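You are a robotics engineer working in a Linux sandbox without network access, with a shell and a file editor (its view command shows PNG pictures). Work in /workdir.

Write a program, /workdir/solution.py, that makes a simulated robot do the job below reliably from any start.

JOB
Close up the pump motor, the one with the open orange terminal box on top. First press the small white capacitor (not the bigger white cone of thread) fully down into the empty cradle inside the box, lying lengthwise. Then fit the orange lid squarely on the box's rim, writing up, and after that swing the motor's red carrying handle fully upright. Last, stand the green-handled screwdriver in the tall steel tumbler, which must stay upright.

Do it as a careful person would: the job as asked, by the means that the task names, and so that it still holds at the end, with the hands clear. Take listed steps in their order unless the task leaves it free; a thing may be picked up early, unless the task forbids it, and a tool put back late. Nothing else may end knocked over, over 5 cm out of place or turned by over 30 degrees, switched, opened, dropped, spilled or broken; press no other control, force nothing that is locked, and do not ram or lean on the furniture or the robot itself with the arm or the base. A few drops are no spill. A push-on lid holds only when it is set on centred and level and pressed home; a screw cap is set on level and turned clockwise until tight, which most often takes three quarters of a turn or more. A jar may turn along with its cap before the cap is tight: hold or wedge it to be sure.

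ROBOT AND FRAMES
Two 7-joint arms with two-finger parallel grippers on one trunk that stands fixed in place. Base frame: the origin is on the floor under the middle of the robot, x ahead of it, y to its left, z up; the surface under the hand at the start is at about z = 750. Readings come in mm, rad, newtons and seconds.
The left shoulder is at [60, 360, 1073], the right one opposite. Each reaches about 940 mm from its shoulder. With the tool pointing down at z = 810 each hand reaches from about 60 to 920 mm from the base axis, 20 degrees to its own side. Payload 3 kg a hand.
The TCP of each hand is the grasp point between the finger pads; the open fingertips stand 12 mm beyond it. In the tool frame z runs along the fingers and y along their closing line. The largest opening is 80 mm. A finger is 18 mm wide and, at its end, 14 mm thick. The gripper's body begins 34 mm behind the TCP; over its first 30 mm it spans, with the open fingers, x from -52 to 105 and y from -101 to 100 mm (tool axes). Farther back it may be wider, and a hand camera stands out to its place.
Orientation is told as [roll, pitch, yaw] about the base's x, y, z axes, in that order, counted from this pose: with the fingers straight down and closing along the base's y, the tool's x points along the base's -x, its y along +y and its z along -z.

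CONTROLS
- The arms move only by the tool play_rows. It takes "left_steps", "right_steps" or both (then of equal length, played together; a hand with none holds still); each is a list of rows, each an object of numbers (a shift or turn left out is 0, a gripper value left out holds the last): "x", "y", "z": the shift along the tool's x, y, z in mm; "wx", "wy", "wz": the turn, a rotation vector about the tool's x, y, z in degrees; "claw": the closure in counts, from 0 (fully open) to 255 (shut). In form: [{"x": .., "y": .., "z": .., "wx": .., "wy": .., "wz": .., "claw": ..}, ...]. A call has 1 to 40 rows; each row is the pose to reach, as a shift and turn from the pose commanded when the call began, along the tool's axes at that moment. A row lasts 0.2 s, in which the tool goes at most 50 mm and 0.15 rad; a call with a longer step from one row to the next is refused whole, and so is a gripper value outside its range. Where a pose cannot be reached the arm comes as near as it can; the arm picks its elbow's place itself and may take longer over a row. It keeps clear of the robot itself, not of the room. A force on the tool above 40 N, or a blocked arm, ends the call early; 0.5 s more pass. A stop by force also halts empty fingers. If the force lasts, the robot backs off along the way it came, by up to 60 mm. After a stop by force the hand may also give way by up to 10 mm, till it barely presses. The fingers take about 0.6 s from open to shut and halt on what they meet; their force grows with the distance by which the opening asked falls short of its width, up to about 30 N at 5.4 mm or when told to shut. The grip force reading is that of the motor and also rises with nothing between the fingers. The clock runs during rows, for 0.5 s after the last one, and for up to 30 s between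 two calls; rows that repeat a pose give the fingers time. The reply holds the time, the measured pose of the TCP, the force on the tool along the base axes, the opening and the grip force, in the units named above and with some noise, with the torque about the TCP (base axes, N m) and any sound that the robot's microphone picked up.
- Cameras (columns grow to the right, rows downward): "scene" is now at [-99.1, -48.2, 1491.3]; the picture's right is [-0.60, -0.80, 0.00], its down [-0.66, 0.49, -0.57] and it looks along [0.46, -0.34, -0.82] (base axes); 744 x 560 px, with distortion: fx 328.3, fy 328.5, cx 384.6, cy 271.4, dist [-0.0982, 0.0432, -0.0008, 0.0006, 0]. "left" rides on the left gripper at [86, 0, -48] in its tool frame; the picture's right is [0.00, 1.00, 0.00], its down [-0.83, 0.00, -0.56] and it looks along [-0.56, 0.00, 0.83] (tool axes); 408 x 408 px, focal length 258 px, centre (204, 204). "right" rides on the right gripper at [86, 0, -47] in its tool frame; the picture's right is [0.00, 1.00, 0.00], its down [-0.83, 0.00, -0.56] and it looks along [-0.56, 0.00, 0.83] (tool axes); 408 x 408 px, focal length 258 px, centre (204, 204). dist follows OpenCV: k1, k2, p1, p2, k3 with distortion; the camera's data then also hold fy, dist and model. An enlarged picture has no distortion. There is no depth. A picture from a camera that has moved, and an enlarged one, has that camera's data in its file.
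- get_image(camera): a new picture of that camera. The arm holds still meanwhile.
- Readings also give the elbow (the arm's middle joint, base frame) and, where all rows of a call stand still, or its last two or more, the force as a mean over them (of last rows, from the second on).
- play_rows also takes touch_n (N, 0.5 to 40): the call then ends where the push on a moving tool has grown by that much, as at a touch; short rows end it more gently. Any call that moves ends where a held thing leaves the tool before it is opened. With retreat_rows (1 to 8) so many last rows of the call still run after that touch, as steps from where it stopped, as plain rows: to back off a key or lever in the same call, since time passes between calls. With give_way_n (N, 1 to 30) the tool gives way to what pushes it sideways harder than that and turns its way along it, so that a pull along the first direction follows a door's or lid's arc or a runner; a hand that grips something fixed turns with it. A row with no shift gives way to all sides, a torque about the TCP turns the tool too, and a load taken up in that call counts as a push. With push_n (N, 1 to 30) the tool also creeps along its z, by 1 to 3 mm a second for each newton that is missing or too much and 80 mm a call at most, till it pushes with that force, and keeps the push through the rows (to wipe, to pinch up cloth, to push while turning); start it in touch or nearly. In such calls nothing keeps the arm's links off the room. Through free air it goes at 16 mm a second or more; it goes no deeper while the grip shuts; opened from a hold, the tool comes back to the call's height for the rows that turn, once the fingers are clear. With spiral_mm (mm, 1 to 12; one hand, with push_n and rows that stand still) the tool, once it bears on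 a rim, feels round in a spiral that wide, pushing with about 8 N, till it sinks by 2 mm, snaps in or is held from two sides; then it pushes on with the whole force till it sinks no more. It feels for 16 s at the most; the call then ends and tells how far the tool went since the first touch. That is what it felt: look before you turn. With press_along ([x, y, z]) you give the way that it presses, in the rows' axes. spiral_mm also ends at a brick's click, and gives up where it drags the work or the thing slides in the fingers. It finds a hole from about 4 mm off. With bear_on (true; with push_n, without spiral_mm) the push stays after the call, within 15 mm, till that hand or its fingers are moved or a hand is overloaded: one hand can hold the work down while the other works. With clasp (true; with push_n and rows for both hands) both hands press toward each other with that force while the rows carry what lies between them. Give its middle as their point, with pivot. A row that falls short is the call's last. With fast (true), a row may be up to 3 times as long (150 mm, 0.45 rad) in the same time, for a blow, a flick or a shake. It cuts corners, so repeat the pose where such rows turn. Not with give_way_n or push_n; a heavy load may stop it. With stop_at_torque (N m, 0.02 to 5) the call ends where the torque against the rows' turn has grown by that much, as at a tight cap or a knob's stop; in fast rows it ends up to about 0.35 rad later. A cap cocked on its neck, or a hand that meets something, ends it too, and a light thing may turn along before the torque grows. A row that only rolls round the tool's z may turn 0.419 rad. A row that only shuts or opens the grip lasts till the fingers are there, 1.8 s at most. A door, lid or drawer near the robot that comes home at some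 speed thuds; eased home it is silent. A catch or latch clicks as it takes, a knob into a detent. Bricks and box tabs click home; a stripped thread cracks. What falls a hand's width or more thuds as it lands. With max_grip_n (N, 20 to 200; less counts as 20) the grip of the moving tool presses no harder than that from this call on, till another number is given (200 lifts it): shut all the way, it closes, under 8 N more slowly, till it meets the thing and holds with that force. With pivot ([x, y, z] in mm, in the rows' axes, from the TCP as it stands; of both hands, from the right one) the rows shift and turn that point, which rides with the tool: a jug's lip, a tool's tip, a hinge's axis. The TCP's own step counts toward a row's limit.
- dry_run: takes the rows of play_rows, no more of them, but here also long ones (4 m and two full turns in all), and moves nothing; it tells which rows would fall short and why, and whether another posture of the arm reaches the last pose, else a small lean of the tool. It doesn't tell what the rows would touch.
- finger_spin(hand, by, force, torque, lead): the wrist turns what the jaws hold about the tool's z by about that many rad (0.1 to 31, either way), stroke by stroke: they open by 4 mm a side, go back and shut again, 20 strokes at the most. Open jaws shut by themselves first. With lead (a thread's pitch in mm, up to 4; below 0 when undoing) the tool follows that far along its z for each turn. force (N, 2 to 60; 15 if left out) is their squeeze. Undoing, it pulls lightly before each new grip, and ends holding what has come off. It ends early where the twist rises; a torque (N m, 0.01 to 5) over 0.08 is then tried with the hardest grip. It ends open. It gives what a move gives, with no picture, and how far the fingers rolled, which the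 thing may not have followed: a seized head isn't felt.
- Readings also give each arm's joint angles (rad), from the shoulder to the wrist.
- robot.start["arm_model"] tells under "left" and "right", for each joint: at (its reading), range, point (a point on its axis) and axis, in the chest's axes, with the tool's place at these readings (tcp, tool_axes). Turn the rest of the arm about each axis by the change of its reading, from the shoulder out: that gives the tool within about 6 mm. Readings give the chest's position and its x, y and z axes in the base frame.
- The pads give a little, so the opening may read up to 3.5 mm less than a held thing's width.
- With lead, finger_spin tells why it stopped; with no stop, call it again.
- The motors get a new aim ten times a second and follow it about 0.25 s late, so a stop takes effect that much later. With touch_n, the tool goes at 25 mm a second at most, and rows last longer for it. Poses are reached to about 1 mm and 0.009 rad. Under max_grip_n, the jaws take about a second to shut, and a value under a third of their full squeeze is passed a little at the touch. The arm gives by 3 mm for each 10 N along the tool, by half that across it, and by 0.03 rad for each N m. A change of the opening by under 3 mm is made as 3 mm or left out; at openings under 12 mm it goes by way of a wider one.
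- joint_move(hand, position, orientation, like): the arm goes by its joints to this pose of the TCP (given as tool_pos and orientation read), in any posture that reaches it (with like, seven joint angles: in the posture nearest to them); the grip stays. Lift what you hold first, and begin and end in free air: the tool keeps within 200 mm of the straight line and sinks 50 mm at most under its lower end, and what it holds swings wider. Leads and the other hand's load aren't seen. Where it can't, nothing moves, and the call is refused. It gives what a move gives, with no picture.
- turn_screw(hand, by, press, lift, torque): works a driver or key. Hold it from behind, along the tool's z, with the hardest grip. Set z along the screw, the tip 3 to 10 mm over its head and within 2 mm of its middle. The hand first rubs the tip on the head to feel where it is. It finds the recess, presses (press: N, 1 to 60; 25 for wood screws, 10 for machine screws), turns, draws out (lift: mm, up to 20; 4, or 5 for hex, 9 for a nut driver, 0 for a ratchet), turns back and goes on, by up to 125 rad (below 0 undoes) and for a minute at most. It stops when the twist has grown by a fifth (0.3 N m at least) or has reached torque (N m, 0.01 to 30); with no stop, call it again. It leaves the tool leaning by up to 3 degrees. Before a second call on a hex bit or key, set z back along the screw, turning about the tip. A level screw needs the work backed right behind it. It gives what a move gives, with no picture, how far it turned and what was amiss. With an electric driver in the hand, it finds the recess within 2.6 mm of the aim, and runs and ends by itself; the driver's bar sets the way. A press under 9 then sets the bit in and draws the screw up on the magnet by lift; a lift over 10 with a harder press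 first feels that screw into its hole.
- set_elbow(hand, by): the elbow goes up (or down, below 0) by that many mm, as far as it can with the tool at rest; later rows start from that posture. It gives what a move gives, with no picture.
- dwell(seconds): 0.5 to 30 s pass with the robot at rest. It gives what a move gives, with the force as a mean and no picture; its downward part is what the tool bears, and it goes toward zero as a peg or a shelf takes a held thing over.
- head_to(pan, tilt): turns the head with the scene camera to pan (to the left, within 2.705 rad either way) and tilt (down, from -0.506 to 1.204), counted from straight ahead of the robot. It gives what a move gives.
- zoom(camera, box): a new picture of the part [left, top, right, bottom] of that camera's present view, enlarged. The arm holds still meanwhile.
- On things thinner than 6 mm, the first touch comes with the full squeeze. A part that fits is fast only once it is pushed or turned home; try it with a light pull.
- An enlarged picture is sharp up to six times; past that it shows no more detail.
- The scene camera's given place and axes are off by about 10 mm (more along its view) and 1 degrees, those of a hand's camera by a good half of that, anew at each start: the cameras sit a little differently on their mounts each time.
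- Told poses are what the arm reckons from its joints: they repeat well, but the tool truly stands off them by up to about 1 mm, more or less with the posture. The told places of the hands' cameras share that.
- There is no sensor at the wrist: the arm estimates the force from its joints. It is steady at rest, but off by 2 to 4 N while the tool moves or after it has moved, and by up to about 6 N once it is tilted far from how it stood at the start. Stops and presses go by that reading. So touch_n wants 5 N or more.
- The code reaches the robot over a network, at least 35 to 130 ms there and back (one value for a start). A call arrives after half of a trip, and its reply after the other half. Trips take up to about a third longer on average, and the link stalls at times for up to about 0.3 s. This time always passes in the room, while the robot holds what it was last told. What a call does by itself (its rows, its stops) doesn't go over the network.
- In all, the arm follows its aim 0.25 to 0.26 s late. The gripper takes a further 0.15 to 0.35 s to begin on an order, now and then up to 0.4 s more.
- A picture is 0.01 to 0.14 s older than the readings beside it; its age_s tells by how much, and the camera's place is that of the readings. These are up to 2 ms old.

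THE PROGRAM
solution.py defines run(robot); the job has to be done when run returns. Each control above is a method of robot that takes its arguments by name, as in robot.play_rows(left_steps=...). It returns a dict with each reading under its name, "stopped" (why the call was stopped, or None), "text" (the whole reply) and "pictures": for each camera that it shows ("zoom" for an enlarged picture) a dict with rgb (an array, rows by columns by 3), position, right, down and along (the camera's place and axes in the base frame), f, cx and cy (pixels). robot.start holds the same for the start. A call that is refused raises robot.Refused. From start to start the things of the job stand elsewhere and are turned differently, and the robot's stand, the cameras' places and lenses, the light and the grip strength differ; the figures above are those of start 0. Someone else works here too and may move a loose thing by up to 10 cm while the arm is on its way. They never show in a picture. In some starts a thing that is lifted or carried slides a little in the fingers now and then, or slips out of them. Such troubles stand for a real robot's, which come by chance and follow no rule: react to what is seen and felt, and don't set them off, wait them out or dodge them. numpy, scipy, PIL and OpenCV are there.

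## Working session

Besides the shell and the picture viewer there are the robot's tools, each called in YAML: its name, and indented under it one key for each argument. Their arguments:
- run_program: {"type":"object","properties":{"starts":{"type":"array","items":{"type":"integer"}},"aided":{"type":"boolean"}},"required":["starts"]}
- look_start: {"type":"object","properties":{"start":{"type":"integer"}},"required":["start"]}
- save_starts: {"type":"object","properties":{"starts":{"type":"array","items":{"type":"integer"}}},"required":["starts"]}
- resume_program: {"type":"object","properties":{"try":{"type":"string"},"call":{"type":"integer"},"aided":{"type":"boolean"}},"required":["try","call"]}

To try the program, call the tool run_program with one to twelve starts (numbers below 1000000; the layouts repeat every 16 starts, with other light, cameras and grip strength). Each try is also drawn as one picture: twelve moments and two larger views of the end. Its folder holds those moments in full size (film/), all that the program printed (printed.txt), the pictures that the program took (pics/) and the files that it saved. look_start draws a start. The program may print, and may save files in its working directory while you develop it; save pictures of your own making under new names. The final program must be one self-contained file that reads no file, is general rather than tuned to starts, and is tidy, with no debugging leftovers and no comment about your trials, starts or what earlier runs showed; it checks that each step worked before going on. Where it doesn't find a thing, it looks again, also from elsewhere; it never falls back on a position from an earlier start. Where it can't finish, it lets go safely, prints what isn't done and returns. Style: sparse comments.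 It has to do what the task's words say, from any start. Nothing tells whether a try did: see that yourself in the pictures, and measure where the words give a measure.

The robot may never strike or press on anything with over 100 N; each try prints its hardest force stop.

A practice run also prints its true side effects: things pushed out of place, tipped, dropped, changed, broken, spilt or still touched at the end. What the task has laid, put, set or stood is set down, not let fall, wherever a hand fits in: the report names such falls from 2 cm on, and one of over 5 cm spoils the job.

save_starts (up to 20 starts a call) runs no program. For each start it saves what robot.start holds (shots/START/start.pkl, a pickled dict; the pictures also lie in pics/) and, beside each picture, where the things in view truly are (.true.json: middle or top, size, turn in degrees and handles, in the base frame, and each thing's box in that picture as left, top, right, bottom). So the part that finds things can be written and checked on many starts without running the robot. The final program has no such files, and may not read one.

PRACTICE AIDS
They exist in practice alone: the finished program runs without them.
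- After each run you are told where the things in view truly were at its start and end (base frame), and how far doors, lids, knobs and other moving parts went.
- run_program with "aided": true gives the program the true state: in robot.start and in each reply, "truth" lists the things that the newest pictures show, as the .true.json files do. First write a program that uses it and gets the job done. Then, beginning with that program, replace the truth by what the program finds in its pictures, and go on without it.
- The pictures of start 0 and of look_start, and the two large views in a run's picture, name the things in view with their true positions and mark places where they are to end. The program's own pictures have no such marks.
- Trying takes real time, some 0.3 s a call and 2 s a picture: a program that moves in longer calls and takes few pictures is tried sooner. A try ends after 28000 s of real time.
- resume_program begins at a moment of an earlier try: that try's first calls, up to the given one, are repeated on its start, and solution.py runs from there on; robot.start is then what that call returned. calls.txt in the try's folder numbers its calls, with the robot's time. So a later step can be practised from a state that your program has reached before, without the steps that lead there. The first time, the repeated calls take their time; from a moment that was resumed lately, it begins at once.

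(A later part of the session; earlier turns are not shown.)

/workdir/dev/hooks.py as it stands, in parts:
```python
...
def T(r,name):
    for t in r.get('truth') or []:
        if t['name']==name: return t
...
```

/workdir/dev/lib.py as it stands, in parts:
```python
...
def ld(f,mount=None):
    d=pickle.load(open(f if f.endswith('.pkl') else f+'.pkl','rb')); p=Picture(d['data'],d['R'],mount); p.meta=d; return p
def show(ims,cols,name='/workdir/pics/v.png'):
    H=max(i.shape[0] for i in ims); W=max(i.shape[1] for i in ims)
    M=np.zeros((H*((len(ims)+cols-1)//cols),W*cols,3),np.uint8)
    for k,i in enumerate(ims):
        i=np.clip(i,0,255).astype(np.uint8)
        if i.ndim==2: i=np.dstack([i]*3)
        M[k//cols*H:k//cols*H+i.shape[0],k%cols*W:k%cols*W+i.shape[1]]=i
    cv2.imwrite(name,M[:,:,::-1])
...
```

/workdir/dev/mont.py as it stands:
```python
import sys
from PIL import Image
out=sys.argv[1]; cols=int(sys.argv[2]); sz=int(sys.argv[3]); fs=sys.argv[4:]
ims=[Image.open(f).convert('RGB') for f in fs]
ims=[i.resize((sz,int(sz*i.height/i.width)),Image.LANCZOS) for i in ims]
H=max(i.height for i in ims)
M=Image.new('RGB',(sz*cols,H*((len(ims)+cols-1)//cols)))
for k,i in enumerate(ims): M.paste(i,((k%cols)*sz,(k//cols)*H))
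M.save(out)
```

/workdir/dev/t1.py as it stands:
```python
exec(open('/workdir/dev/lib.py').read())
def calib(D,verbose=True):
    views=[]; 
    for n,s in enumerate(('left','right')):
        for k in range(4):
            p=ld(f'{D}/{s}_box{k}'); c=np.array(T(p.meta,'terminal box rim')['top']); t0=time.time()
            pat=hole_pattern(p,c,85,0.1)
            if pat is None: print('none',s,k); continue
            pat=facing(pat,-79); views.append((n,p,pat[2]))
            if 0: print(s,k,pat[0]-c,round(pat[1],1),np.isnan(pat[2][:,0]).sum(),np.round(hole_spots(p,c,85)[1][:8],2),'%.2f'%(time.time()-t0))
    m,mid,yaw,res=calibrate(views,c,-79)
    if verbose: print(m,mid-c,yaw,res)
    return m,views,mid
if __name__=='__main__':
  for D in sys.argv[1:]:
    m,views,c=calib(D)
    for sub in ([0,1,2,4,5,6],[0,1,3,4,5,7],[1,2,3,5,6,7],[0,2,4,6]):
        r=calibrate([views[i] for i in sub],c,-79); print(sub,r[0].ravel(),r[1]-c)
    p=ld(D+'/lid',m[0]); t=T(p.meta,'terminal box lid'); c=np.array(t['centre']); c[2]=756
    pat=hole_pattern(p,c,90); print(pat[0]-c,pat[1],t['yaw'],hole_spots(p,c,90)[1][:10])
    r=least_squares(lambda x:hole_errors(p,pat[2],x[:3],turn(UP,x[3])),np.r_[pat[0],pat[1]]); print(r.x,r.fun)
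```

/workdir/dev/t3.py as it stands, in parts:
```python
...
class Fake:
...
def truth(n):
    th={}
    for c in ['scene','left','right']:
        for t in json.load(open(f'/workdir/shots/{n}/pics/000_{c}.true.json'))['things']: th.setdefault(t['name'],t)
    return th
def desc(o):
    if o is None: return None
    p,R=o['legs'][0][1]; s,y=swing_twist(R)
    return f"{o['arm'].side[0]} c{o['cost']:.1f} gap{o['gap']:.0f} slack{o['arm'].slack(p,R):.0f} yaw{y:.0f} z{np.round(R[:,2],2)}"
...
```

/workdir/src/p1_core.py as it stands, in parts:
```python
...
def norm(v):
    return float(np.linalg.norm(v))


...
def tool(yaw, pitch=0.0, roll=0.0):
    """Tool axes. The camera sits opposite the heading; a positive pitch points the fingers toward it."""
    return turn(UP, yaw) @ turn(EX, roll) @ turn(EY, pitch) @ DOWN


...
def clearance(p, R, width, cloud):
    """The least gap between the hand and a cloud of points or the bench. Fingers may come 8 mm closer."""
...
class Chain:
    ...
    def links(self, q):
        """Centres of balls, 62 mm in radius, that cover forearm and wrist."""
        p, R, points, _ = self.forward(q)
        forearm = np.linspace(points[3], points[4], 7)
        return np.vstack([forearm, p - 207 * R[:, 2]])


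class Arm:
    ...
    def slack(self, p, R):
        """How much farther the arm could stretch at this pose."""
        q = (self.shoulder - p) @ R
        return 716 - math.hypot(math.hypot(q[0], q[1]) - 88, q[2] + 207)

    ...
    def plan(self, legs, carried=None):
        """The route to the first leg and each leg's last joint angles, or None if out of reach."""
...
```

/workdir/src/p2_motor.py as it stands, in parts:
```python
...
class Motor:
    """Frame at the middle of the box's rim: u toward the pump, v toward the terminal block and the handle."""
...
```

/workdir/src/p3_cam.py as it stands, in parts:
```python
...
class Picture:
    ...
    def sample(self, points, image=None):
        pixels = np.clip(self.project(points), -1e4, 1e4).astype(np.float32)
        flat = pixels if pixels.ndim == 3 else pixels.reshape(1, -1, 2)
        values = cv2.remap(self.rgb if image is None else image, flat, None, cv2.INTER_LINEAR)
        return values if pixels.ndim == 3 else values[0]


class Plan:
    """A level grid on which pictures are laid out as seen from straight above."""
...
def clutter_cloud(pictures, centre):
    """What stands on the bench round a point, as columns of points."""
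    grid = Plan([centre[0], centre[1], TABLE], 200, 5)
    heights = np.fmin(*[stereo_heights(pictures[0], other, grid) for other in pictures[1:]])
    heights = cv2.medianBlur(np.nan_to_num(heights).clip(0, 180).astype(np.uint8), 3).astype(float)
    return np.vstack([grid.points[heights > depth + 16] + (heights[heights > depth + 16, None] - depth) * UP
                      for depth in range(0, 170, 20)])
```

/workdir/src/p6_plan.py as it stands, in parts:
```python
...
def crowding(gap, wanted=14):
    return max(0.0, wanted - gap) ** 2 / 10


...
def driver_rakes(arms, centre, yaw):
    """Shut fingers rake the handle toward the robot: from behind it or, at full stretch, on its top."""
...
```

```bash
cd /workdir; cat src/p6_plan.py; cat dev/lib.py dev/hooks.py dev/t3.py dev/x3.py
```

```text
# ---------------------------------------------------------------- choosing grips

GRIP_RADIUS, DRIVER_TIP, DRIVER_BUTT = 12.0, 116.0, 32.0
TUMBLER_RADIUS, TUMBLER_HEIGHT, TUMBLER_FLOOR = 37.0, 114.0, 7.0


def crowding(gap, wanted=14):
    return max(0.0, wanted - gap) ** 2 / 10


def choose(options, cloud, least=3):
    """The cheapest option whose poses are clear of the cloud and in reach.

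    An option is a dict with arm, cost, width and legs (lists of poses that the hand passes on straight lines).
    """
    ranked = []
    for option in options:
        poses = [pose for leg in option['legs'] for pose in leg]
        if min(option['arm'].slack(*pose) for pose in poses) < 0:
            continue
        gap = 30
        for pose in option.get('check', option['legs'][0][1:]):
            gap = min(gap, clearance(*pose, option['width'], cloud))
            if gap < least:
                break
        else:
            ranked.append(dict(option, gap=gap, cost=option['cost'] + crowding(gap)))
    failures = collections.Counter()
    for option in sorted(ranked, key=lambda o: o['cost']):
        arm = option['arm']
        stance = arm.side, b''.join(leg[-1][1].round(3).tobytes() for leg in option['legs'])
        if failures[stance] < 2 and failures.total() < 200:
            plan = arm.plan(option['legs'], option.get('carried'))
            if plan is not None and all(links_clear(arm.chain.links(q), cloud) for q in plan[1]):
                return option
            failures[stance] += 1
    return None


def links_clear(balls, cloud):
    return balls[:, 2].min() > TABLE + 130 and min(np.linalg.norm(cloud - ball, axis=1).min() for ball in balls) > 68


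def capacitor_grips(arms, motor, centre, yaw):
    """By its two ends, so that the terminals come to face the contacts."""
    for arm, side, pitch in itertools.product(arms, (90, -90), (0, 12, 25, -12)):
        R, placed = tool(yaw + side, pitch), tool(motor.yaw + side, pitch if abs(pitch) < 20 else 0)
        p, over = centre + 5 * UP, motor.at(0, -14, 0)
        yield dict(arm=arm, cost=abs(pitch) / 3 + norm(p - arm.shoulder) / 200, width=80, side=side,
                   legs=[[(p + 75 * UP, R), (p, R)], [(over + 60 * UP, placed), (over, placed)]])


def lid_grips(arms, motor, centre, yaw):
    """By the raised tab at one end, with the lid pointing away from the camera."""
    for arm, end, way, pitch in itertools.product(arms, (0, 180), (0, 180), (0, 10, -10)):
        R, placed = tool(yaw + end, pitch), tool(motor.yaw + way, pitch)
        p = centre + 20.5 * UP - (48 + abs(pitch) / 8) * heading(yaw + end)
        over = motor.at(0, 0, 19) - 48 * heading(motor.yaw + way)
        yield dict(arm=arm, cost=abs(pitch) + norm(p - arm.shoulder) / 200 + way / 900, width=68, yaw=yaw + end,
                   legs=[[(p + 70 * UP, R), (p, R)], [(over + 60 * UP, placed), (over, placed)]])


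def lid_twists(arms, motor, centre, yaw, cloud):
    """Two fingertips on its top turn the lid till the hand has room at one of its ends."""
    away = unit((centre - motor.centre) * [1, 1, 0])
    for angle, slide in itertools.product((25, -25, 40, -40, 55, -55, 70, -70), (0, 12, 24)):
        moved = centre + slide * away
        room = max(clearance(*o['legs'][0][1], 68, cloud) for o in lid_grips(arms[:1], motor, moved, yaw + angle)
                   if o['cost'] < 9)
        sweep = min(np.linalg.norm((cloud - moved)[cloud[:, 2] < TABLE + 45, :2], axis=1), default=99) - 62
        if room < 8:
            continue
        for arm, start in itertools.product(arms, range(0, 360, 20)):
            p, q = centre + (LID_TOP + 12) * UP + 8 * away, moved + (LID_TOP + 12) * UP + 8 * away
            leg = [(p + 50 * UP, tool(start)), (p, tool(start)), (q, tool(start + angle * 0.2)),
                   (q, tool(start + angle * 1.1))]
            cost = abs(angle) / 20 + slide / 8 + crowding(room, 22) + crowding(sweep, 6) + norm(p - arm.shoulder) / 200
            yield dict(arm=arm, cost=cost, width=36, legs=[leg])


def handle_pose(motor, angle, grip):
    """The tool on the handle's bar; it turns less than the handle, which rolls between the pads."""
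    tilt = grip['tilt'] - (HANDLE_FOLDED - angle) * grip['follow']
    R = motor.axes @ turn(EX, -tilt) @ tool(grip['side'], grip['pitch'])
    return motor.bar(angle, grip['u']) - 3 * R[:, 2], R


def handle_grips(arms, motor):
    for arm, side, pitch, tilt, u in itertools.product(arms, (0, 180), (0, 15, 30, 45, 55, -15, -30),
                                                       (52, 60, 68), (26, 31, -28)):
        grip = dict(side=side, pitch=pitch, tilt=tilt, u=u, follow=0.6)
        swing = [handle_pose(motor, angle, grip) for angle in np.linspace(motor.handle, 0, 6)]
        p, R = swing[0]
        yield dict(grip, arm=arm, cost=abs(pitch) / 12 + (tilt - 52) / 10 + (u < 0) * 5 + crowding(arm.slack(p, R), 15),
                   width=18, legs=[[(p - 55 * R[:, 2], R)] + swing])


def tumbler_cloud(centre):
    return drum_cloud(TUMBLER_RADIUS, 0, TUMBLER_HEIGHT)[:, ::-1] + [centre[0], centre[1], TABLE]


def standing_poses(arm, tip, along, tumbler):
    """Ways to stand the driver, held with its tip and axis given in the tool frame, leaning on the tumbler's wall."""
    across = unit(np.cross(EY, along))
    own = np.c_[along, across, np.cross(along, across)]
    facing_wrist = unit(UP - along * along[2])
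    for azimuth, (lean, toward) in itertools.product(range(0, 360, 20), ((14, 0), (14, 60), (14, -60), (0, 0))):
        level = heading(azimuth) * math.copysign(1, facing_wrist @ across)
        upright = np.c_[-UP, level, np.cross(-UP, level)] @ own.T
        R = turn(heading(azimuth + toward + 90), lean) @ upright
        foot = np.array([tumbler[0], tumbler[1], TABLE + TUMBLER_FLOOR]) - heading(azimuth + toward) * lean * 0.8
        entry = np.array([tumbler[0], tumbler[1], TABLE + TUMBLER_HEIGHT])
        leg = [(entry + 35 * UP - upright @ tip, upright), (entry - 45 * UP - upright @ tip, upright),
               (foot + 8 * UP - R @ tip, R), (foot - R @ tip, R)]
        cost = abs(wrap(azimuth - bearing(tumbler - arm.shoulder))) / 40 + abs(toward) / 60 + (lean == 0) * 4
        yield dict(arm=arm, cost=cost, width=45, legs=[leg])


def driver_grips(arms, centre, yaw):
    """Across the handle near its butt; the shaft is drawn out backward before it is lifted."""
    along = heading(yaw)
    tip = centre + DRIVER_TIP * along
    stances = [(0, -10), (0, 0), (0, -18), (180, 20), (180, 30)]
    for arm, (flip, pitch), roll, back, draw in itertools.product(arms, stances, (0, 4, 8, 12), (14, 6), (65, 30)):
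        inward = heading(bearing(arm.shoulder - centre))
        outward = -math.copysign(1, inward @ heading(yaw + flip + 90))
        R = tool(yaw + flip, pitch, roll * outward)
        p = centre - back * along
        p[2] = TABLE + 1 + fingertip_depth(R, 34)
        p = p + R[:, 1] * [1, 1, 0] * ((centre - p) @ R[:, 1])
        tipped = turn(heading(yaw + 90), 8)
        lifted = tip + 2 * UP + tipped @ (p - tip)
        drawn = lifted - draw * along + inward * draw / 4
        leg = [(p + 70 * UP, R), (p, R), (lifted, tipped @ R), (drawn, tipped @ R),
               (drawn + 110 * UP + 20 * inward - 15 * along, tipped @ R)]
        cost = roll ** 2 / 25 + abs(pitch + 10) / 12 + (14 - back) / 4 + (65 - draw) / 4
        yield dict(arm=arm, cost=cost + crowding(arm.slack(p, R), 8), width=34, legs=[leg],
                   tip=R.T @ (tip - p), along=R.T @ along)


def driver_rakes(arms, centre, yaw):
    """Shut fingers rake the handle toward the robot: from behind it or, at full stretch, on its top."""
    along = heading(yaw)
    fingers = lattice([-9, 0, 9], [-14, 0, 14], np.linspace(-12, 12, 9))
    depths = ((3, 3, 0), (11, 2, 1), (16, 0, 4), (19, -6, 9))
    for arm, way, pitch, roll in itertools.product(arms, range(0, 360, 10), (0, 15, 25, 35, 42, 48), (0, 10, -10)):
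        R = tool(way, pitch, roll)
        if arm.slack(centre + 25 * UP, R) < 0:
            continue
        out = heading(yaw + 90) * math.copysign(1, heading(yaw + 90) @ (centre - arm.shoulder))
        for (height, margin, penalty), back, pull in itertools.product(depths, (18, 8), (40, 26)):
            p = centre - back * along
            p[2] = TABLE + height + fingertip_depth(R, 0)
            points = fingers @ R.T + p - centre
            points = points[np.abs(points[:, 2]) < GRIP_RADIUS]
            p = p + out * ((np.sqrt(GRIP_RADIUS ** 2 - points[:, 2] ** 2) - points @ out).max() + margin)
            end = p - (pull + 3) * out
            cost = penalty + pitch / 15 + abs(roll) / 10 + (18 - back) / 8 + (40 - pull) / 4
            yield dict(arm=arm, cost=cost + crowding(arm.slack(p, R), 5), width=0,
                       legs=[[(p + 50 * UP, R), (p, R), ((p + end) / 2, R), (end, R)]])
import sys,glob,os
for f in sorted(glob.glob('/workdir/src/p*.py')): exec(compile(open(f).read(),f,'exec'))
exec(open('/workdir/dev/hooks.py').read())
def ld(f,mount=None):
    d=pickle.load(open(f if f.endswith('.pkl') else f+'.pkl','rb')); p=Picture(d['data'],d['R'],mount); p.meta=d; return p
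def show(ims,cols,name='/workdir/pics/v.png'):
    H=max(i.shape[0] for i in ims); W=max(i.shape[1] for i in ims)
    M=np.zeros((H*((len(ims)+cols-1)//cols),W*cols,3),np.uint8)
    for k,i in enumerate(ims):
        i=np.clip(i,0,255).astype(np.uint8)
        if i.ndim==2: i=np.dstack([i]*3)
        M[k//cols*H:k//cols*H+i.shape[0],k%cols*W:k%cols*W+i.shape[1]]=i
    cv2.imwrite(name,M[:,:,::-1])
np.set_printoptions(suppress=True,precision=2,linewidth=200)

import pickle,time
def T(r,name):
    for t in r.get('truth') or []:
        if t['name']==name: return t
def br(t): return t and [t.get(k) for k in('centre','yaw','tilt','foot_top_z','now') if k in t]
def dump(name,data,R=None,truth=None,**kw):
    pickle.dump(dict(data=data,R=R,truth=truth,**kw),open(name+'.pkl','wb')); cv2.imwrite(name+'.png',np.asarray(data['rgb'])[:,:,::-1])
exec(open('/workdir/dev/lib.py').read())
from t1 import calib
import json
class Fake:
    def __init__(s,n): s.start=pickle.load(open(f'/workdir/shots/{n}/start.pkl','rb'))
def truth(n):
    th={}
    for c in ['scene','left','right']:
        for t in json.load(open(f'/workdir/shots/{n}/pics/000_{c}.true.json'))['things']: th.setdefault(t['name'],t)
    return th
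def desc(o):
    if o is None: return None
    p,R=o['legs'][0][1]; s,y=swing_twist(R)
    return f"{o['arm'].side[0]} c{o['cost']:.1f} gap{o['gap']:.0f} slack{o['arm'].slack(p,R):.0f} yaw{y:.0f} z{np.round(R[:,2],2)}"
if __name__=='__main__':
  D='runs/013_start11'; m,_,_=calib(D,False); ps=[ld(f'{D}/st{k}',m[1]) for k in (0,1,3)]; c0=np.array([900,-137,760.5])
  cl=clutter_cloud(ps,c0); d=cl-c0; cl=cl[~((np.abs(d[:,0])<24)&(np.abs(d[:,1])<42)&(d[:,2]<22))]; print(len(cl))
  for n in map(int,sys.argv[1:]):
    r=Fake(n); th=truth(n); st=dict(r.start); arms=[Arm(r,h,st) for h in('left','right')]
    mo=Motor(th['terminal box rim']['top'],-79.2); t0=time.time(); print('L',n)
    t=th['new capacitor']; print(' cap',desc(choose(capacitor_grips(arms,mo,np.array(t['centre']),t['yaw']),mo.cloud())))
    t=th['terminal box lid']; C=np.array(t['centre'][:2]+[750]); o=choose(lid_grips(arms,mo,C,t['yaw']),mo.cloud(),8); print(' lid',desc(o))
    if o is None:
        o=choose(lid_twists(arms,mo,C,t['yaw'],mo.cloud()),mo.cloud()); l=o['legs'][0]; print('  twist',desc(o),norm(l[3][0]-l[1][0]),np.degrees(to_rotvec(l[3][1]@l[1][1].T))[2])
    mo.lid_on=True; o=choose(handle_grips(arms,mo),mo.cloud(False),8); print(' handle',desc(o),o and [o[k] for k in('side','pitch','tilt','u')])
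    mo.handle=0; C=np.array(th['green screwdriver']['handles'][0]); C[2]=760.5; cloud=np.vstack([cl-c0+C,mo.cloud()]); yaw=-90
    for k in range(3):
        o=choose(driver_grips(arms,C,yaw),cloud); print(' driver',desc(o))
        if o: break
        h=choose(driver_rakes(arms,C,yaw),cloud,0); print('  hook',desc(h))
        if not h: break
        l=h['legs'][0]; pull=norm(l[3][0]-l[1][0])-4; tip=C+116*heading(yaw); yaw+=np.degrees(pull/132); C=tip-116*heading(yaw); print("  pull",pull,yaw,"tip h",l[1][0][2]-750-fingertip_depth(l[1][1],0))
    if o:
        tu=np.array(th['steel tumbler']['centre']); a=o['arm']
        print(' stand',desc(choose(standing_poses(a,o['tip'],o['along'],tu),np.vstack([tumbler_cloud(tu),mo.cloud()]))))
    print(' t %.0f'%(time.time()-t0))

def view_pose(target,distance,yaw,slant=0,aside=15):
    R=tool(yaw,CAMERA_TILT-aside-slant)
    return target+distance*(UP*math.cos(math.radians(slant))-heading(yaw)*math.sin(math.radians(slant)))-R@CAMERA_AT,R
def run(robot):
    state=dict(robot.start); L=Arm(robot,'left',state); Rr=Arm(robot,'right',state)
    def snap(a,name,target=None,radius=None):
        p,R=a.pose
        if target is None: r=robot.get_image(camera=a.side); d=r['pictures'][a.side]
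        else:
            q=(target-p)@R-CAMERA_AT; z=q@CAMERA_ALONG; c=204+258.3*np.array([q[1],q@np.cross(CAMERA_ALONG,EY)])/z; h=min(204,258.3*radius/z); c=np.clip(c,h,408-h)
            r=robot.zoom(camera=a.side,box=[int(x) for x in np.r_[c-h,c+h]]); d=r['pictures']['zoom']
        dump(name,d,R,r.get('truth'),pose=p,other=(L if a is Rr else Rr).pose); return r
    def go(a,target,dist,yaw,slant,aside=15):
        for dy in (0,20,-20,40,-40,60,-60,90,-90,120,-120,150,-150,180):
            p,R=view_pose(target,dist,yaw+dy,slant,aside)
            if a.plan([[(p,R)]]): a.travel(p,R); return yaw+dy
        print('no view')
    Rr.park(); L.park(); robot.head_to(pan=-0.1,tilt=0.88); r=robot.get_image(camera='scene'); dump('scene',r['pictures']['scene'],None,r['truth'])
    G={t['name']:t for t in state['truth']+r['truth']+robot.start['truth']}
    box=np.array(G['terminal box rim']['top']); lid=np.array(G['terminal box lid']['centre']); cap=np.array(G['new capacitor']['centre'])
    sd=np.array(G['green screwdriver']['handles'][0]); tum=np.array(G['steel tumbler']['centre']); tum[2]=864
    for a,sg in((L,-1),(Rr,1)):
        y0=bearing(box-a.shoulder)
        for k,(dy,d,sl) in enumerate([(0,300,0),(0,200,28),(sg*85,260,25),(sg*170,200,0)]):
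            y=go(a,box,d,y0+dy,sl); snap(a,f'{a.side}_box{k}',box,95)
        if a is L:
            go(a,lid,330,-100,0); snap(a,'lid',lid,110); go(a,cap,330,-100,0); snap(a,'cap_far',cap,150)
            R=tool(G['new capacitor']['yaw']+90)
            if not a.plan([[(cap+70*UP,R)]]): R=tool(G['new capacitor']['yaw']-90)
            a.travel(cap+70*UP,R); snap(a,'cap_near')
            a.park()
    a=Rr
    y=go(a,tum,260,90,0); snap(a,'tum0',tum,150); go(a,tum,260,y,25); snap(a,'tum1',tum,150); go(a,tum,260,y+90,25); snap(a,'tum2',tum,150)
    if sd[1]>50: a.park(); a=L
    y=bearing(sd-a.shoulder)+180; tg=sd+[-20,0,0]
    p,R=view_pose(tg,350,y,-10,10)
    for k,o in enumerate([(0,0),(0,45),(0,-45),(-45,0)]):
        a.travel(p+turn(UP,y+180)@[o[0],o[1],0],R); snap(a,f'st{k}')
    snap(a,'sd',sd,110); a.park()
    if G['terminal box rim']['top'][0]>570:
        Rr.travel(np.array([520,-60,1150.]),tool(0))
        for k,yaw in enumerate((0,90,180)):
            Rr.travel(np.array([520,-60,1150.]),tool(yaw),width=30 if k<2 else 80)
            R=turn(UP,-90)@turn(EY,CAMERA_TILT-90)@DOWN
            if k==0: L.travel(np.array([520,330,1190.])-R@CAMERA_AT,R)
            snap(L,f'hand{k}',np.array([520,-60,1200.]),150)
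```

View /workdir/runs/013_start11/scene.png

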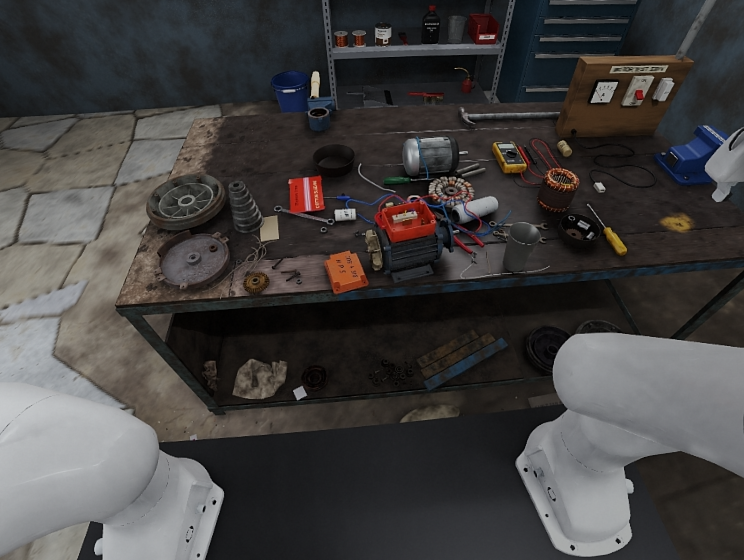

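```bash
cd /workdir; ls runs/013_start11 runs/013_start1 runs/011_start7 shots/0 shots/0/pics; cat shots/0/pics/000_scene.true.json | head -c 5000; cat dev/t1.py
```

```text
runs/011_start7:
calls.txt
cap0.pkl
cap0.png
cap1.pkl
cap1.png
cap2.pkl
cap2.png
cap3.pkl
cap3.png
cap4.pkl
cap4.png
film
film.png
lid0.pkl
lid0.png
lid1.pkl
lid1.png
park.pkl
park.png
pics
printed.txt
solution.py

runs/013_start1:
calls.txt
cap_far.pkl
cap_far.png
cap_near.pkl
cap_near.png
film
film.png
left_box0.pkl
left_box0.png
left_box1.pkl
left_box1.png
left_box2.pkl
left_box2.png
left_box3.pkl
left_box3.png
lid.pkl
lid.png
pics
printed.txt
right_box0.pkl
right_box0.png
right_box1.pkl
right_box1.png
right_box2.pkl
right_box2.png
right_box3.pkl
right_box3.png
scene.pkl
scene.png
sd.pkl
sd.png
solution.py
st0.pkl
st0.png
st1.pkl
st1.png
st2.pkl
st2.png
st3.pkl
st3.png
tum0.pkl
tum0.png
tum1.pkl
tum1.png
tum2.pkl
tum2.png

runs/013_start11:
calls.txt
cap_far.pkl
cap_far.png
cap_near.pkl
cap_near.png
film
film.png
hand0.pkl
hand0.png
hand1.pkl
hand1.png
hand2.pkl
hand2.png
left_box0.pkl
left_box0.png
left_box1.pkl
left_box1.png
left_box2.pkl
left_box2.png
left_box3.pkl
left_box3.png
lid.pkl
lid.png
pics
printed.txt
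right_box0.pkl
right_box0.png
right_box1.pkl
right_box1.png
right_box2.pkl
right_box2.png
right_box3.pkl
right_box3.png
scene.pkl
scene.png
sd.pkl
sd.png
solution.py
st0.pkl
st0.png
st1.pkl
st1.png
st2.pkl
st2.png
st3.pkl
st3.png
tum0.pkl
tum0.png
tum1.pkl
tum1.png
tum2.pkl
tum2.png

shots/0:
pics
start.pkl

shots/0/pics:
000_left.json
000_left.png
000_left.true.json
000_right.json
000_right.png
000_right.true.json
000_scene.json
000_scene.png
000_scene.true.json
{"time_s": 0.0, "things": [{"name": "new capacitor", "centre": [585.0, -54.0, 766.0], "size": [64.0, 31.0, 31.0], "yaw": -105.0, "tilt": 0, "foot_top_z": [750.0, 781.0], "box": [230, 251, 255, 267]}, {"name": "capacitor cradle", "top": [415.0, -182.0, 869.0], "size": [72.0, 34.0], "yaw": -79.0}, {"name": "terminal box lid", "centre": [385.0, -5.0, 763.0], "size": [110.0, 86.0, 27.0], "yaw": -94.0, "tilt": 0, "foot_top_z": [750.0, 777.0], "box": [231, 299, 283, 346]}, {"name": "terminal box rim", "top": [429.0, -179.0, 902.0], "size": [112.0, 88.0], "yaw": -79.0}, {"name": "carrying handle", "centre": [486.0, -168.0, 862.0], "handles": [[501.0, -165.0, 856.0]], "moves": "turns", "axis": [0.19, -0.98, 0.0], "pivot": [429.0, -179.0, 883.0], "now": -110.0, "shut_open": [-110.0, 0.0], "box": [264, 227, 321, 264]}, {"name": "green screwdriver", "centre": [750.0, -239.0, 760.0], "size": [168.0, 24.0, 21.0], "yaw": -90.0, "tilt": 0, "foot_top_z": [750.0, 771.0], "handles": [[750.0, -187.0, 760.0]], "box": [252, 190, 300, 214]}, {"name": "steel tumbler", "centre": [383.0, -504.0, 807.0], "size": [76.0, 74.0, 114.0], "yaw": 90.0, "tilt": 0, "foot_top_z": [750.0, 864.0], "box": [400, 197, 428, 241]}, {"name": "motor fan", "centre": [416.0, -110.0, 812.0], "handles": [[412.0, -93.0, 857.0]], "moves": "turns", "axis": [0.19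, -0.98, 0.0], "pivot": [429.0, -179.0, 812.0], "now": 0.0, "shut_open": [0.0, 360.0], "box": [263, 232, 345, 301]}, {"name": "thin wire offcut", "centre": [484.0, -470.0, 757.0], "corners": [[500.0, -432.0, 759.0], [500.0, -432.0, 759.0], [469.0, -508.0, 755.0], [469.0, -508.0, 755.0]], "top_z": 759.0}, {"name": "thin wire offcut", "centre": [475.0, -471.0, 755.0], "corners": [[512.0, -456.0, 756.0], [512.0, -456.0, 756.0], [452.0, -479.0, 755.0], [456.0, -499.0, 752.0]], "top_z": 757.0}, {"name": "black motor cable", "centre": [495.0, -144.0, 809.0], "corners": [[533.0, -162.0, 754.0], [471.0, -140.0, 882.0], [471.0, -140.0, 882.0], [533.0, -162.0, 754.0]], "top_z": 882.0}, {"name": "long tie bolt", "centre": [464.0, -468.0, 753.0], "size": [60.0, 8.0, 7.0], "yaw": -126.0, "tilt": 1, "foot_top_z": [749.0, 757.0], "box": [376, 221, 395, 224]}, {"name": "white thread cone", "centre": [578.0, -397.0, 777.0], "size": [137.0, 54.0, 55.0], "yaw": -69.0, "tilt": 13, "foot_top_z": [744.0, 810.0], "box": [327, 189, 364, 225]}, {"name": "rusty 12 mm nut", "centre": [506.0, -459.0, 753.0], "size": [14.0, 12.0, 6.0], "yaw": -21.0, "tilt": 0, "foot_top_z": [750.0, 756.0]}, {"name": "thick cotton string", "centre": [399.0, -392.0, 752.0], "corners": [[439.0, -401.0, 752.0], [360.0, -383.0, 752.0], [360.0, -383.0, 752.0], [439.0, -401.0, 752.0]], "top_z": 752.0, "box": [372, 237, 384, 258]}, {"name": "lid screw", "centre": [424.0, -362.0, 753.0], "size": [9.0, 9.0, 16.0], "yaw": -68.0, "tilt": 78, "foot_top_z": [746.0, 760.0]}]}exec(open('/workdir/dev/lib.py').read())
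def calib(D,verbose=True):
    views=[]; 
    for n,s in enumerate(('left','right')):
        for k in range(4):
            p=ld(f'{D}/{s}_box{k}'); c=np.array(T(p.meta,'terminal box rim')['top']); t0=time.time()
            pat=hole_pattern(p,c,85,0.1)
            if pat is None: print('none',s,k); continue
            pat=facing(pat,-79); views.append((n,p,pat[2]))
            if 0: print(s,k,pat[0]-c,round(pat[1],1),np.isnan(pat[2][:,0]).sum(),np.round(hole_spots(p,c,85)[1][:8],2),'%.2f'%(time.time()-t0))
    m,mid,yaw,res=calibrate(views,c,-79)
    if verbose: print(m,mid-c,yaw,res)
    return m,views,mid
if __name__=='__main__':
  for D in sys.argv[1:]:
    m,views,c=calib(D)
    for sub in ([0,1,2,4,5,6],[0,1,3,4,5,7],[1,2,3,5,6,7],[0,2,4,6]):
        r=calibrate([views[i] for i in sub],c,-79); print(sub,r[0].ravel(),r[1]-c)
    p=ld(D+'/lid',m[0]); t=T(p.meta,'terminal box lid'); c=np.array(t['centre']); c[2]=756
    pat=hole_pattern(p,c,90); print(pat[0]-c,pat[1],t['yaw'],hole_spots(p,c,90)[1][:10])
    r=least_squares(lambda x:hole_errors(p,pat[2],x[:3],turn(UP,x[3])),np.r_[pat[0],pat[1]]); print(r.x,r.fun)
```

```bash
cd /workdir; python dev/mont.py pics/v.png 4 400 runs/013_start11/cap_far.png runs/013_start11/cap_near.png runs/013_start1/cap_far.png runs/013_start1/cap_near.png runs/013_start11/sd.png runs/013_start1/sd.png runs/013_start11/tum0.png runs/013_start11/tum1.png runs/013_start1/tum0.png runs/013_start1/tum2.png runs/013_start11/left_box0.png runs/013_start1/right_box0.png; python -c "
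import cv2
for f in ['cap_far','cap_near','sd']: print(cv2.imread('runs/013_start11/'+f+'.png').shape)"
```

```text
(408, 408, 3)
(408, 408, 3)
(408, 408, 3)
```

View /workdir/pics/v.png

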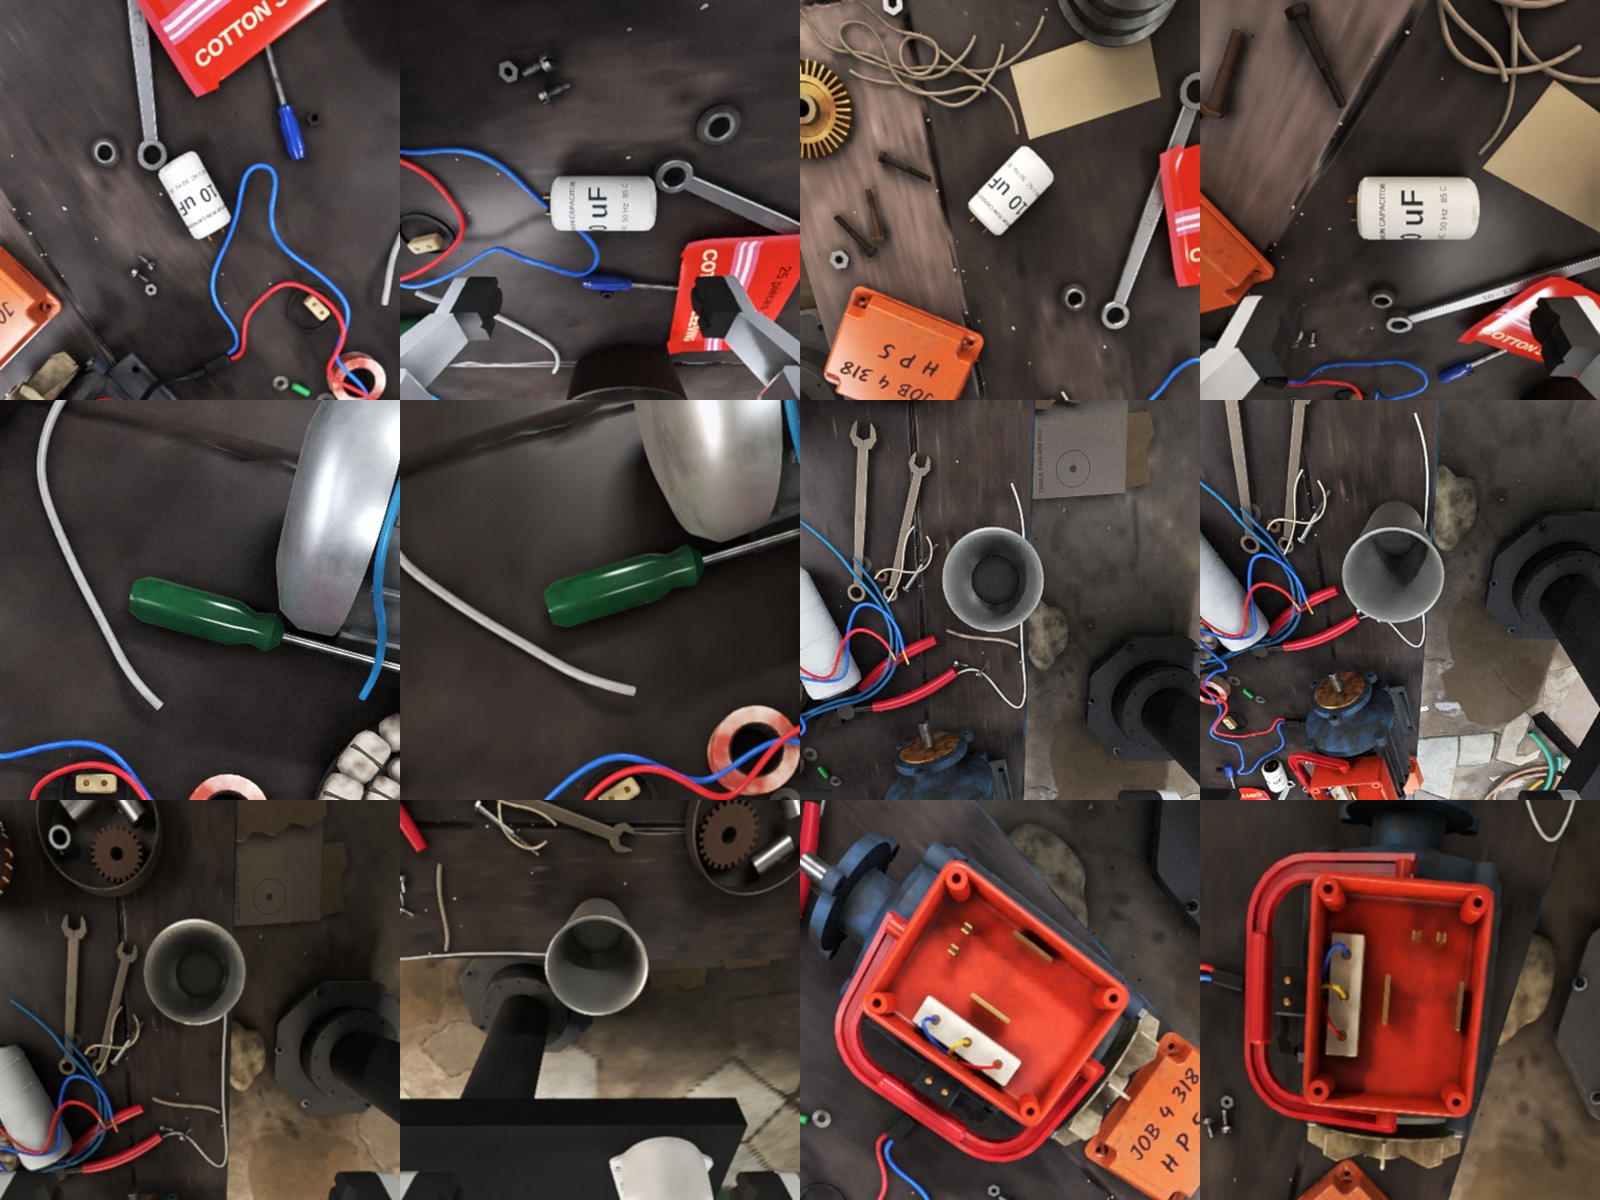

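```bash
cd /workdir; cat > dev/t5.py <<'E'
exec(open('/workdir/dev/lib.py').read())
from t1 import calib
ims=[]
for D in ('runs/013_start11','runs/013_start1'):
    m,_,_=calib(D,False); n=1 if '11' in D else 0
    for f in ('st0','sd'):
        p=ld(f'{D}/{f}',m[n]); t=T(ld(f'{D}/sd').meta,'green screwdriver'); print(t)
        c=np.array(t['handles'][0],float); c[2]=760
        pl=Plan(c+[0,-50,0],110,0.25,-90); im=p.sample(pl.points)[300:580].copy()
        for s in range(-40,161,20):
            x=int((s-50)/0.25+pl.count); cv2.line(im,(x,0),(x,30 if s else 280),(255,255,0),1)
        ims.append(im)
show(ims,1)
E
python dev/t5.py
cat > dev/t6.py <<'E'
exec(open('/workdir/dev/t3.py').read().split("if __name__")[0])
D='runs/013_start11'; m,_,_=calib(D,False); ps=[ld(f'{D}/st{k}',m[1]) for k in (0,1,3)]; c0=np.array([900,-137,760.5])
cl=clutter_cloud(ps,c0); d=cl-c0; cl=cl[~((np.abs(d[:,0])<24)&(np.abs(d[:,1])<42)&(d[:,2]<22))]
r=Fake(11); th=truth(11); st=dict(r.start); arms=[Arm(r,h,st) for h in('left','right')]
mo=Motor(th['terminal box rim']['top'],-79.2); mo.lid_on=True; mo.handle=0
for a in arms:
    pl=a.plan([[(np.array([330,640*np.sign(a.shoulder[1]),1137.]),tool(0))]]); st[a.side+'_joint angles']=pl[1][0]; a.aim=pl[0][-1]
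cloud=np.vstack([cl,mo.cloud()]); out=[]
for o in driver_rakes(arms,c0,-90):
    a=o['arm']
    if min(a.slack(*p) for p in o['legs'][0])<0: continue
    g=min(clearance(*p,0,cloud) for p in o['legs'][0][1:])
    if g>0: out.append((o['cost']+crowding(g),g,o))
out.sort(key=lambda x:x[0]); print(len(out))
for c,g,o in out[:14]:
    a=o['arm']; pl=a.plan(o['legs']); s=''
    if pl: b=a.chain.links(pl[1][0]); s=(b[:,2].min().round(),[round(np.linalg.norm(cloud-x,axis=1).min()) for x in b])
    print(round(c,1),desc(dict(o,gap=g)),s)
E
python dev/t6.py
```

```text
{'name': 'green screwdriver', 'centre': [900.0, -189.0, 760.0], 'size': [168.0, 24.0, 21.0], 'yaw': -90.0, 'tilt': 0, 'foot_top_z': [750.0, 771.0], 'handles': [[900.0, -137.0, 760.0]]}
{'name': 'green screwdriver', 'centre': [900.0, -189.0, 760.0], 'size': [168.0, 24.0, 21.0], 'yaw': -90.0, 'tilt': 0, 'foot_top_z': [750.0, 771.0], 'handles': [[900.0, -137.0, 760.0]]}
{'name': 'green screwdriver', 'centre': [850.0, 61.0, 760.0], 'size': [168.0, 24.0, 21.0], 'yaw': -90.0, 'tilt': 0, 'foot_top_z': [750.0, 771.0], 'handles': [[850.0, 113.0, 760.0]]}
{'name': 'green screwdriver', 'centre': [850.0, 61.0, 760.0], 'size': [168.0, 24.0, 21.0], 'yaw': -90.0, 'tilt': 0, 'foot_top_z': [750.0, 771.0], 'handles': [[850.0, 113.0, 760.0]]}
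112
12.9 r c12.3 gap12 slack8 yaw167 z[ 0.59  0.04 -0.81] (np.float64(906.0), [277, 212, 147, 81, 16, 17, 47, 114])
12.9 r c12.9 gap13 slack3 yaw157 z[ 0.59 -0.06 -0.81] (np.float64(918.0), [275, 210, 145, 80, 19, 26, 57, 119])
13.1 r c13.0 gap13 slack3 yaw170 z[ 0.56 -0.1  -0.82] (np.float64(923.0), [277, 212, 146, 82, 22, 31, 59, 121])
13.5 r c13.5 gap15 slack2 yaw-177 z[ 0.57 -0.14 -0.81] (np.float64(928.0), [277, 212, 147, 83, 25, 35, 61, 121])
13.7 r c13.6 gap13 slack11 yaw167 z[ 0.59  0.04 -0.81] (np.float64(905.0), [279, 214, 148, 83, 18, 20, 46, 115])
13.7 r c13.6 gap13 slack5 yaw-177 z[ 0.57 -0.14 -0.81] (np.float64(928.0), [279, 214, 149, 85, 26, 35, 58, 119])
13.8 r c11.3 gap9 slack7 yaw180 z[ 0.57 -0.   -0.82] (np.float64(911.0), [278, 213, 147, 82, 17, 21, 50, 116])
13.8 r c13.6 gap12 slack6 yaw157 z[ 0.59 -0.06 -0.81] (np.float64(917.0), [277, 212, 147, 82, 20, 28, 55, 117])
15.1 r c9.3 gap6 slack2 yaw167 z[ 0.59  0.04 -0.81] (np.float64(902.0), [270, 206, 140, 75, 10, 18, 54, 121])
15.2 r c12.8 gap9 slack6 yaw174 z[ 0.64 -0.24 -0.73] (np.float64(932.0), [279, 215, 150, 86, 29, 39, 61, 104])
15.2 r c12.6 gap9 slack10 yaw180 z[ 0.57 -0.   -0.82] (np.float64(910.0), [280, 214, 149, 84, 19, 23, 48, 116])
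16.4 r c16.4 gap13 slack3 yaw157 z[ 0.59 -0.06 -0.81] (np.float64(917.0), [260, 198, 133, 68, 12, 25, 70, 131])
16.5 r c15.8 gap11 slack8 yaw167 z[ 0.59  0.04 -0.81] (np.float64(906.0), [264, 200, 135, 70, 5, 16, 61, 127])
16.7 r c16.5 gap13 slack3 yaw170 z[ 0.56 -0.1  -0.82] (np.float64(921.0), [262, 199, 134, 69, 15, 30, 71, 134])
```

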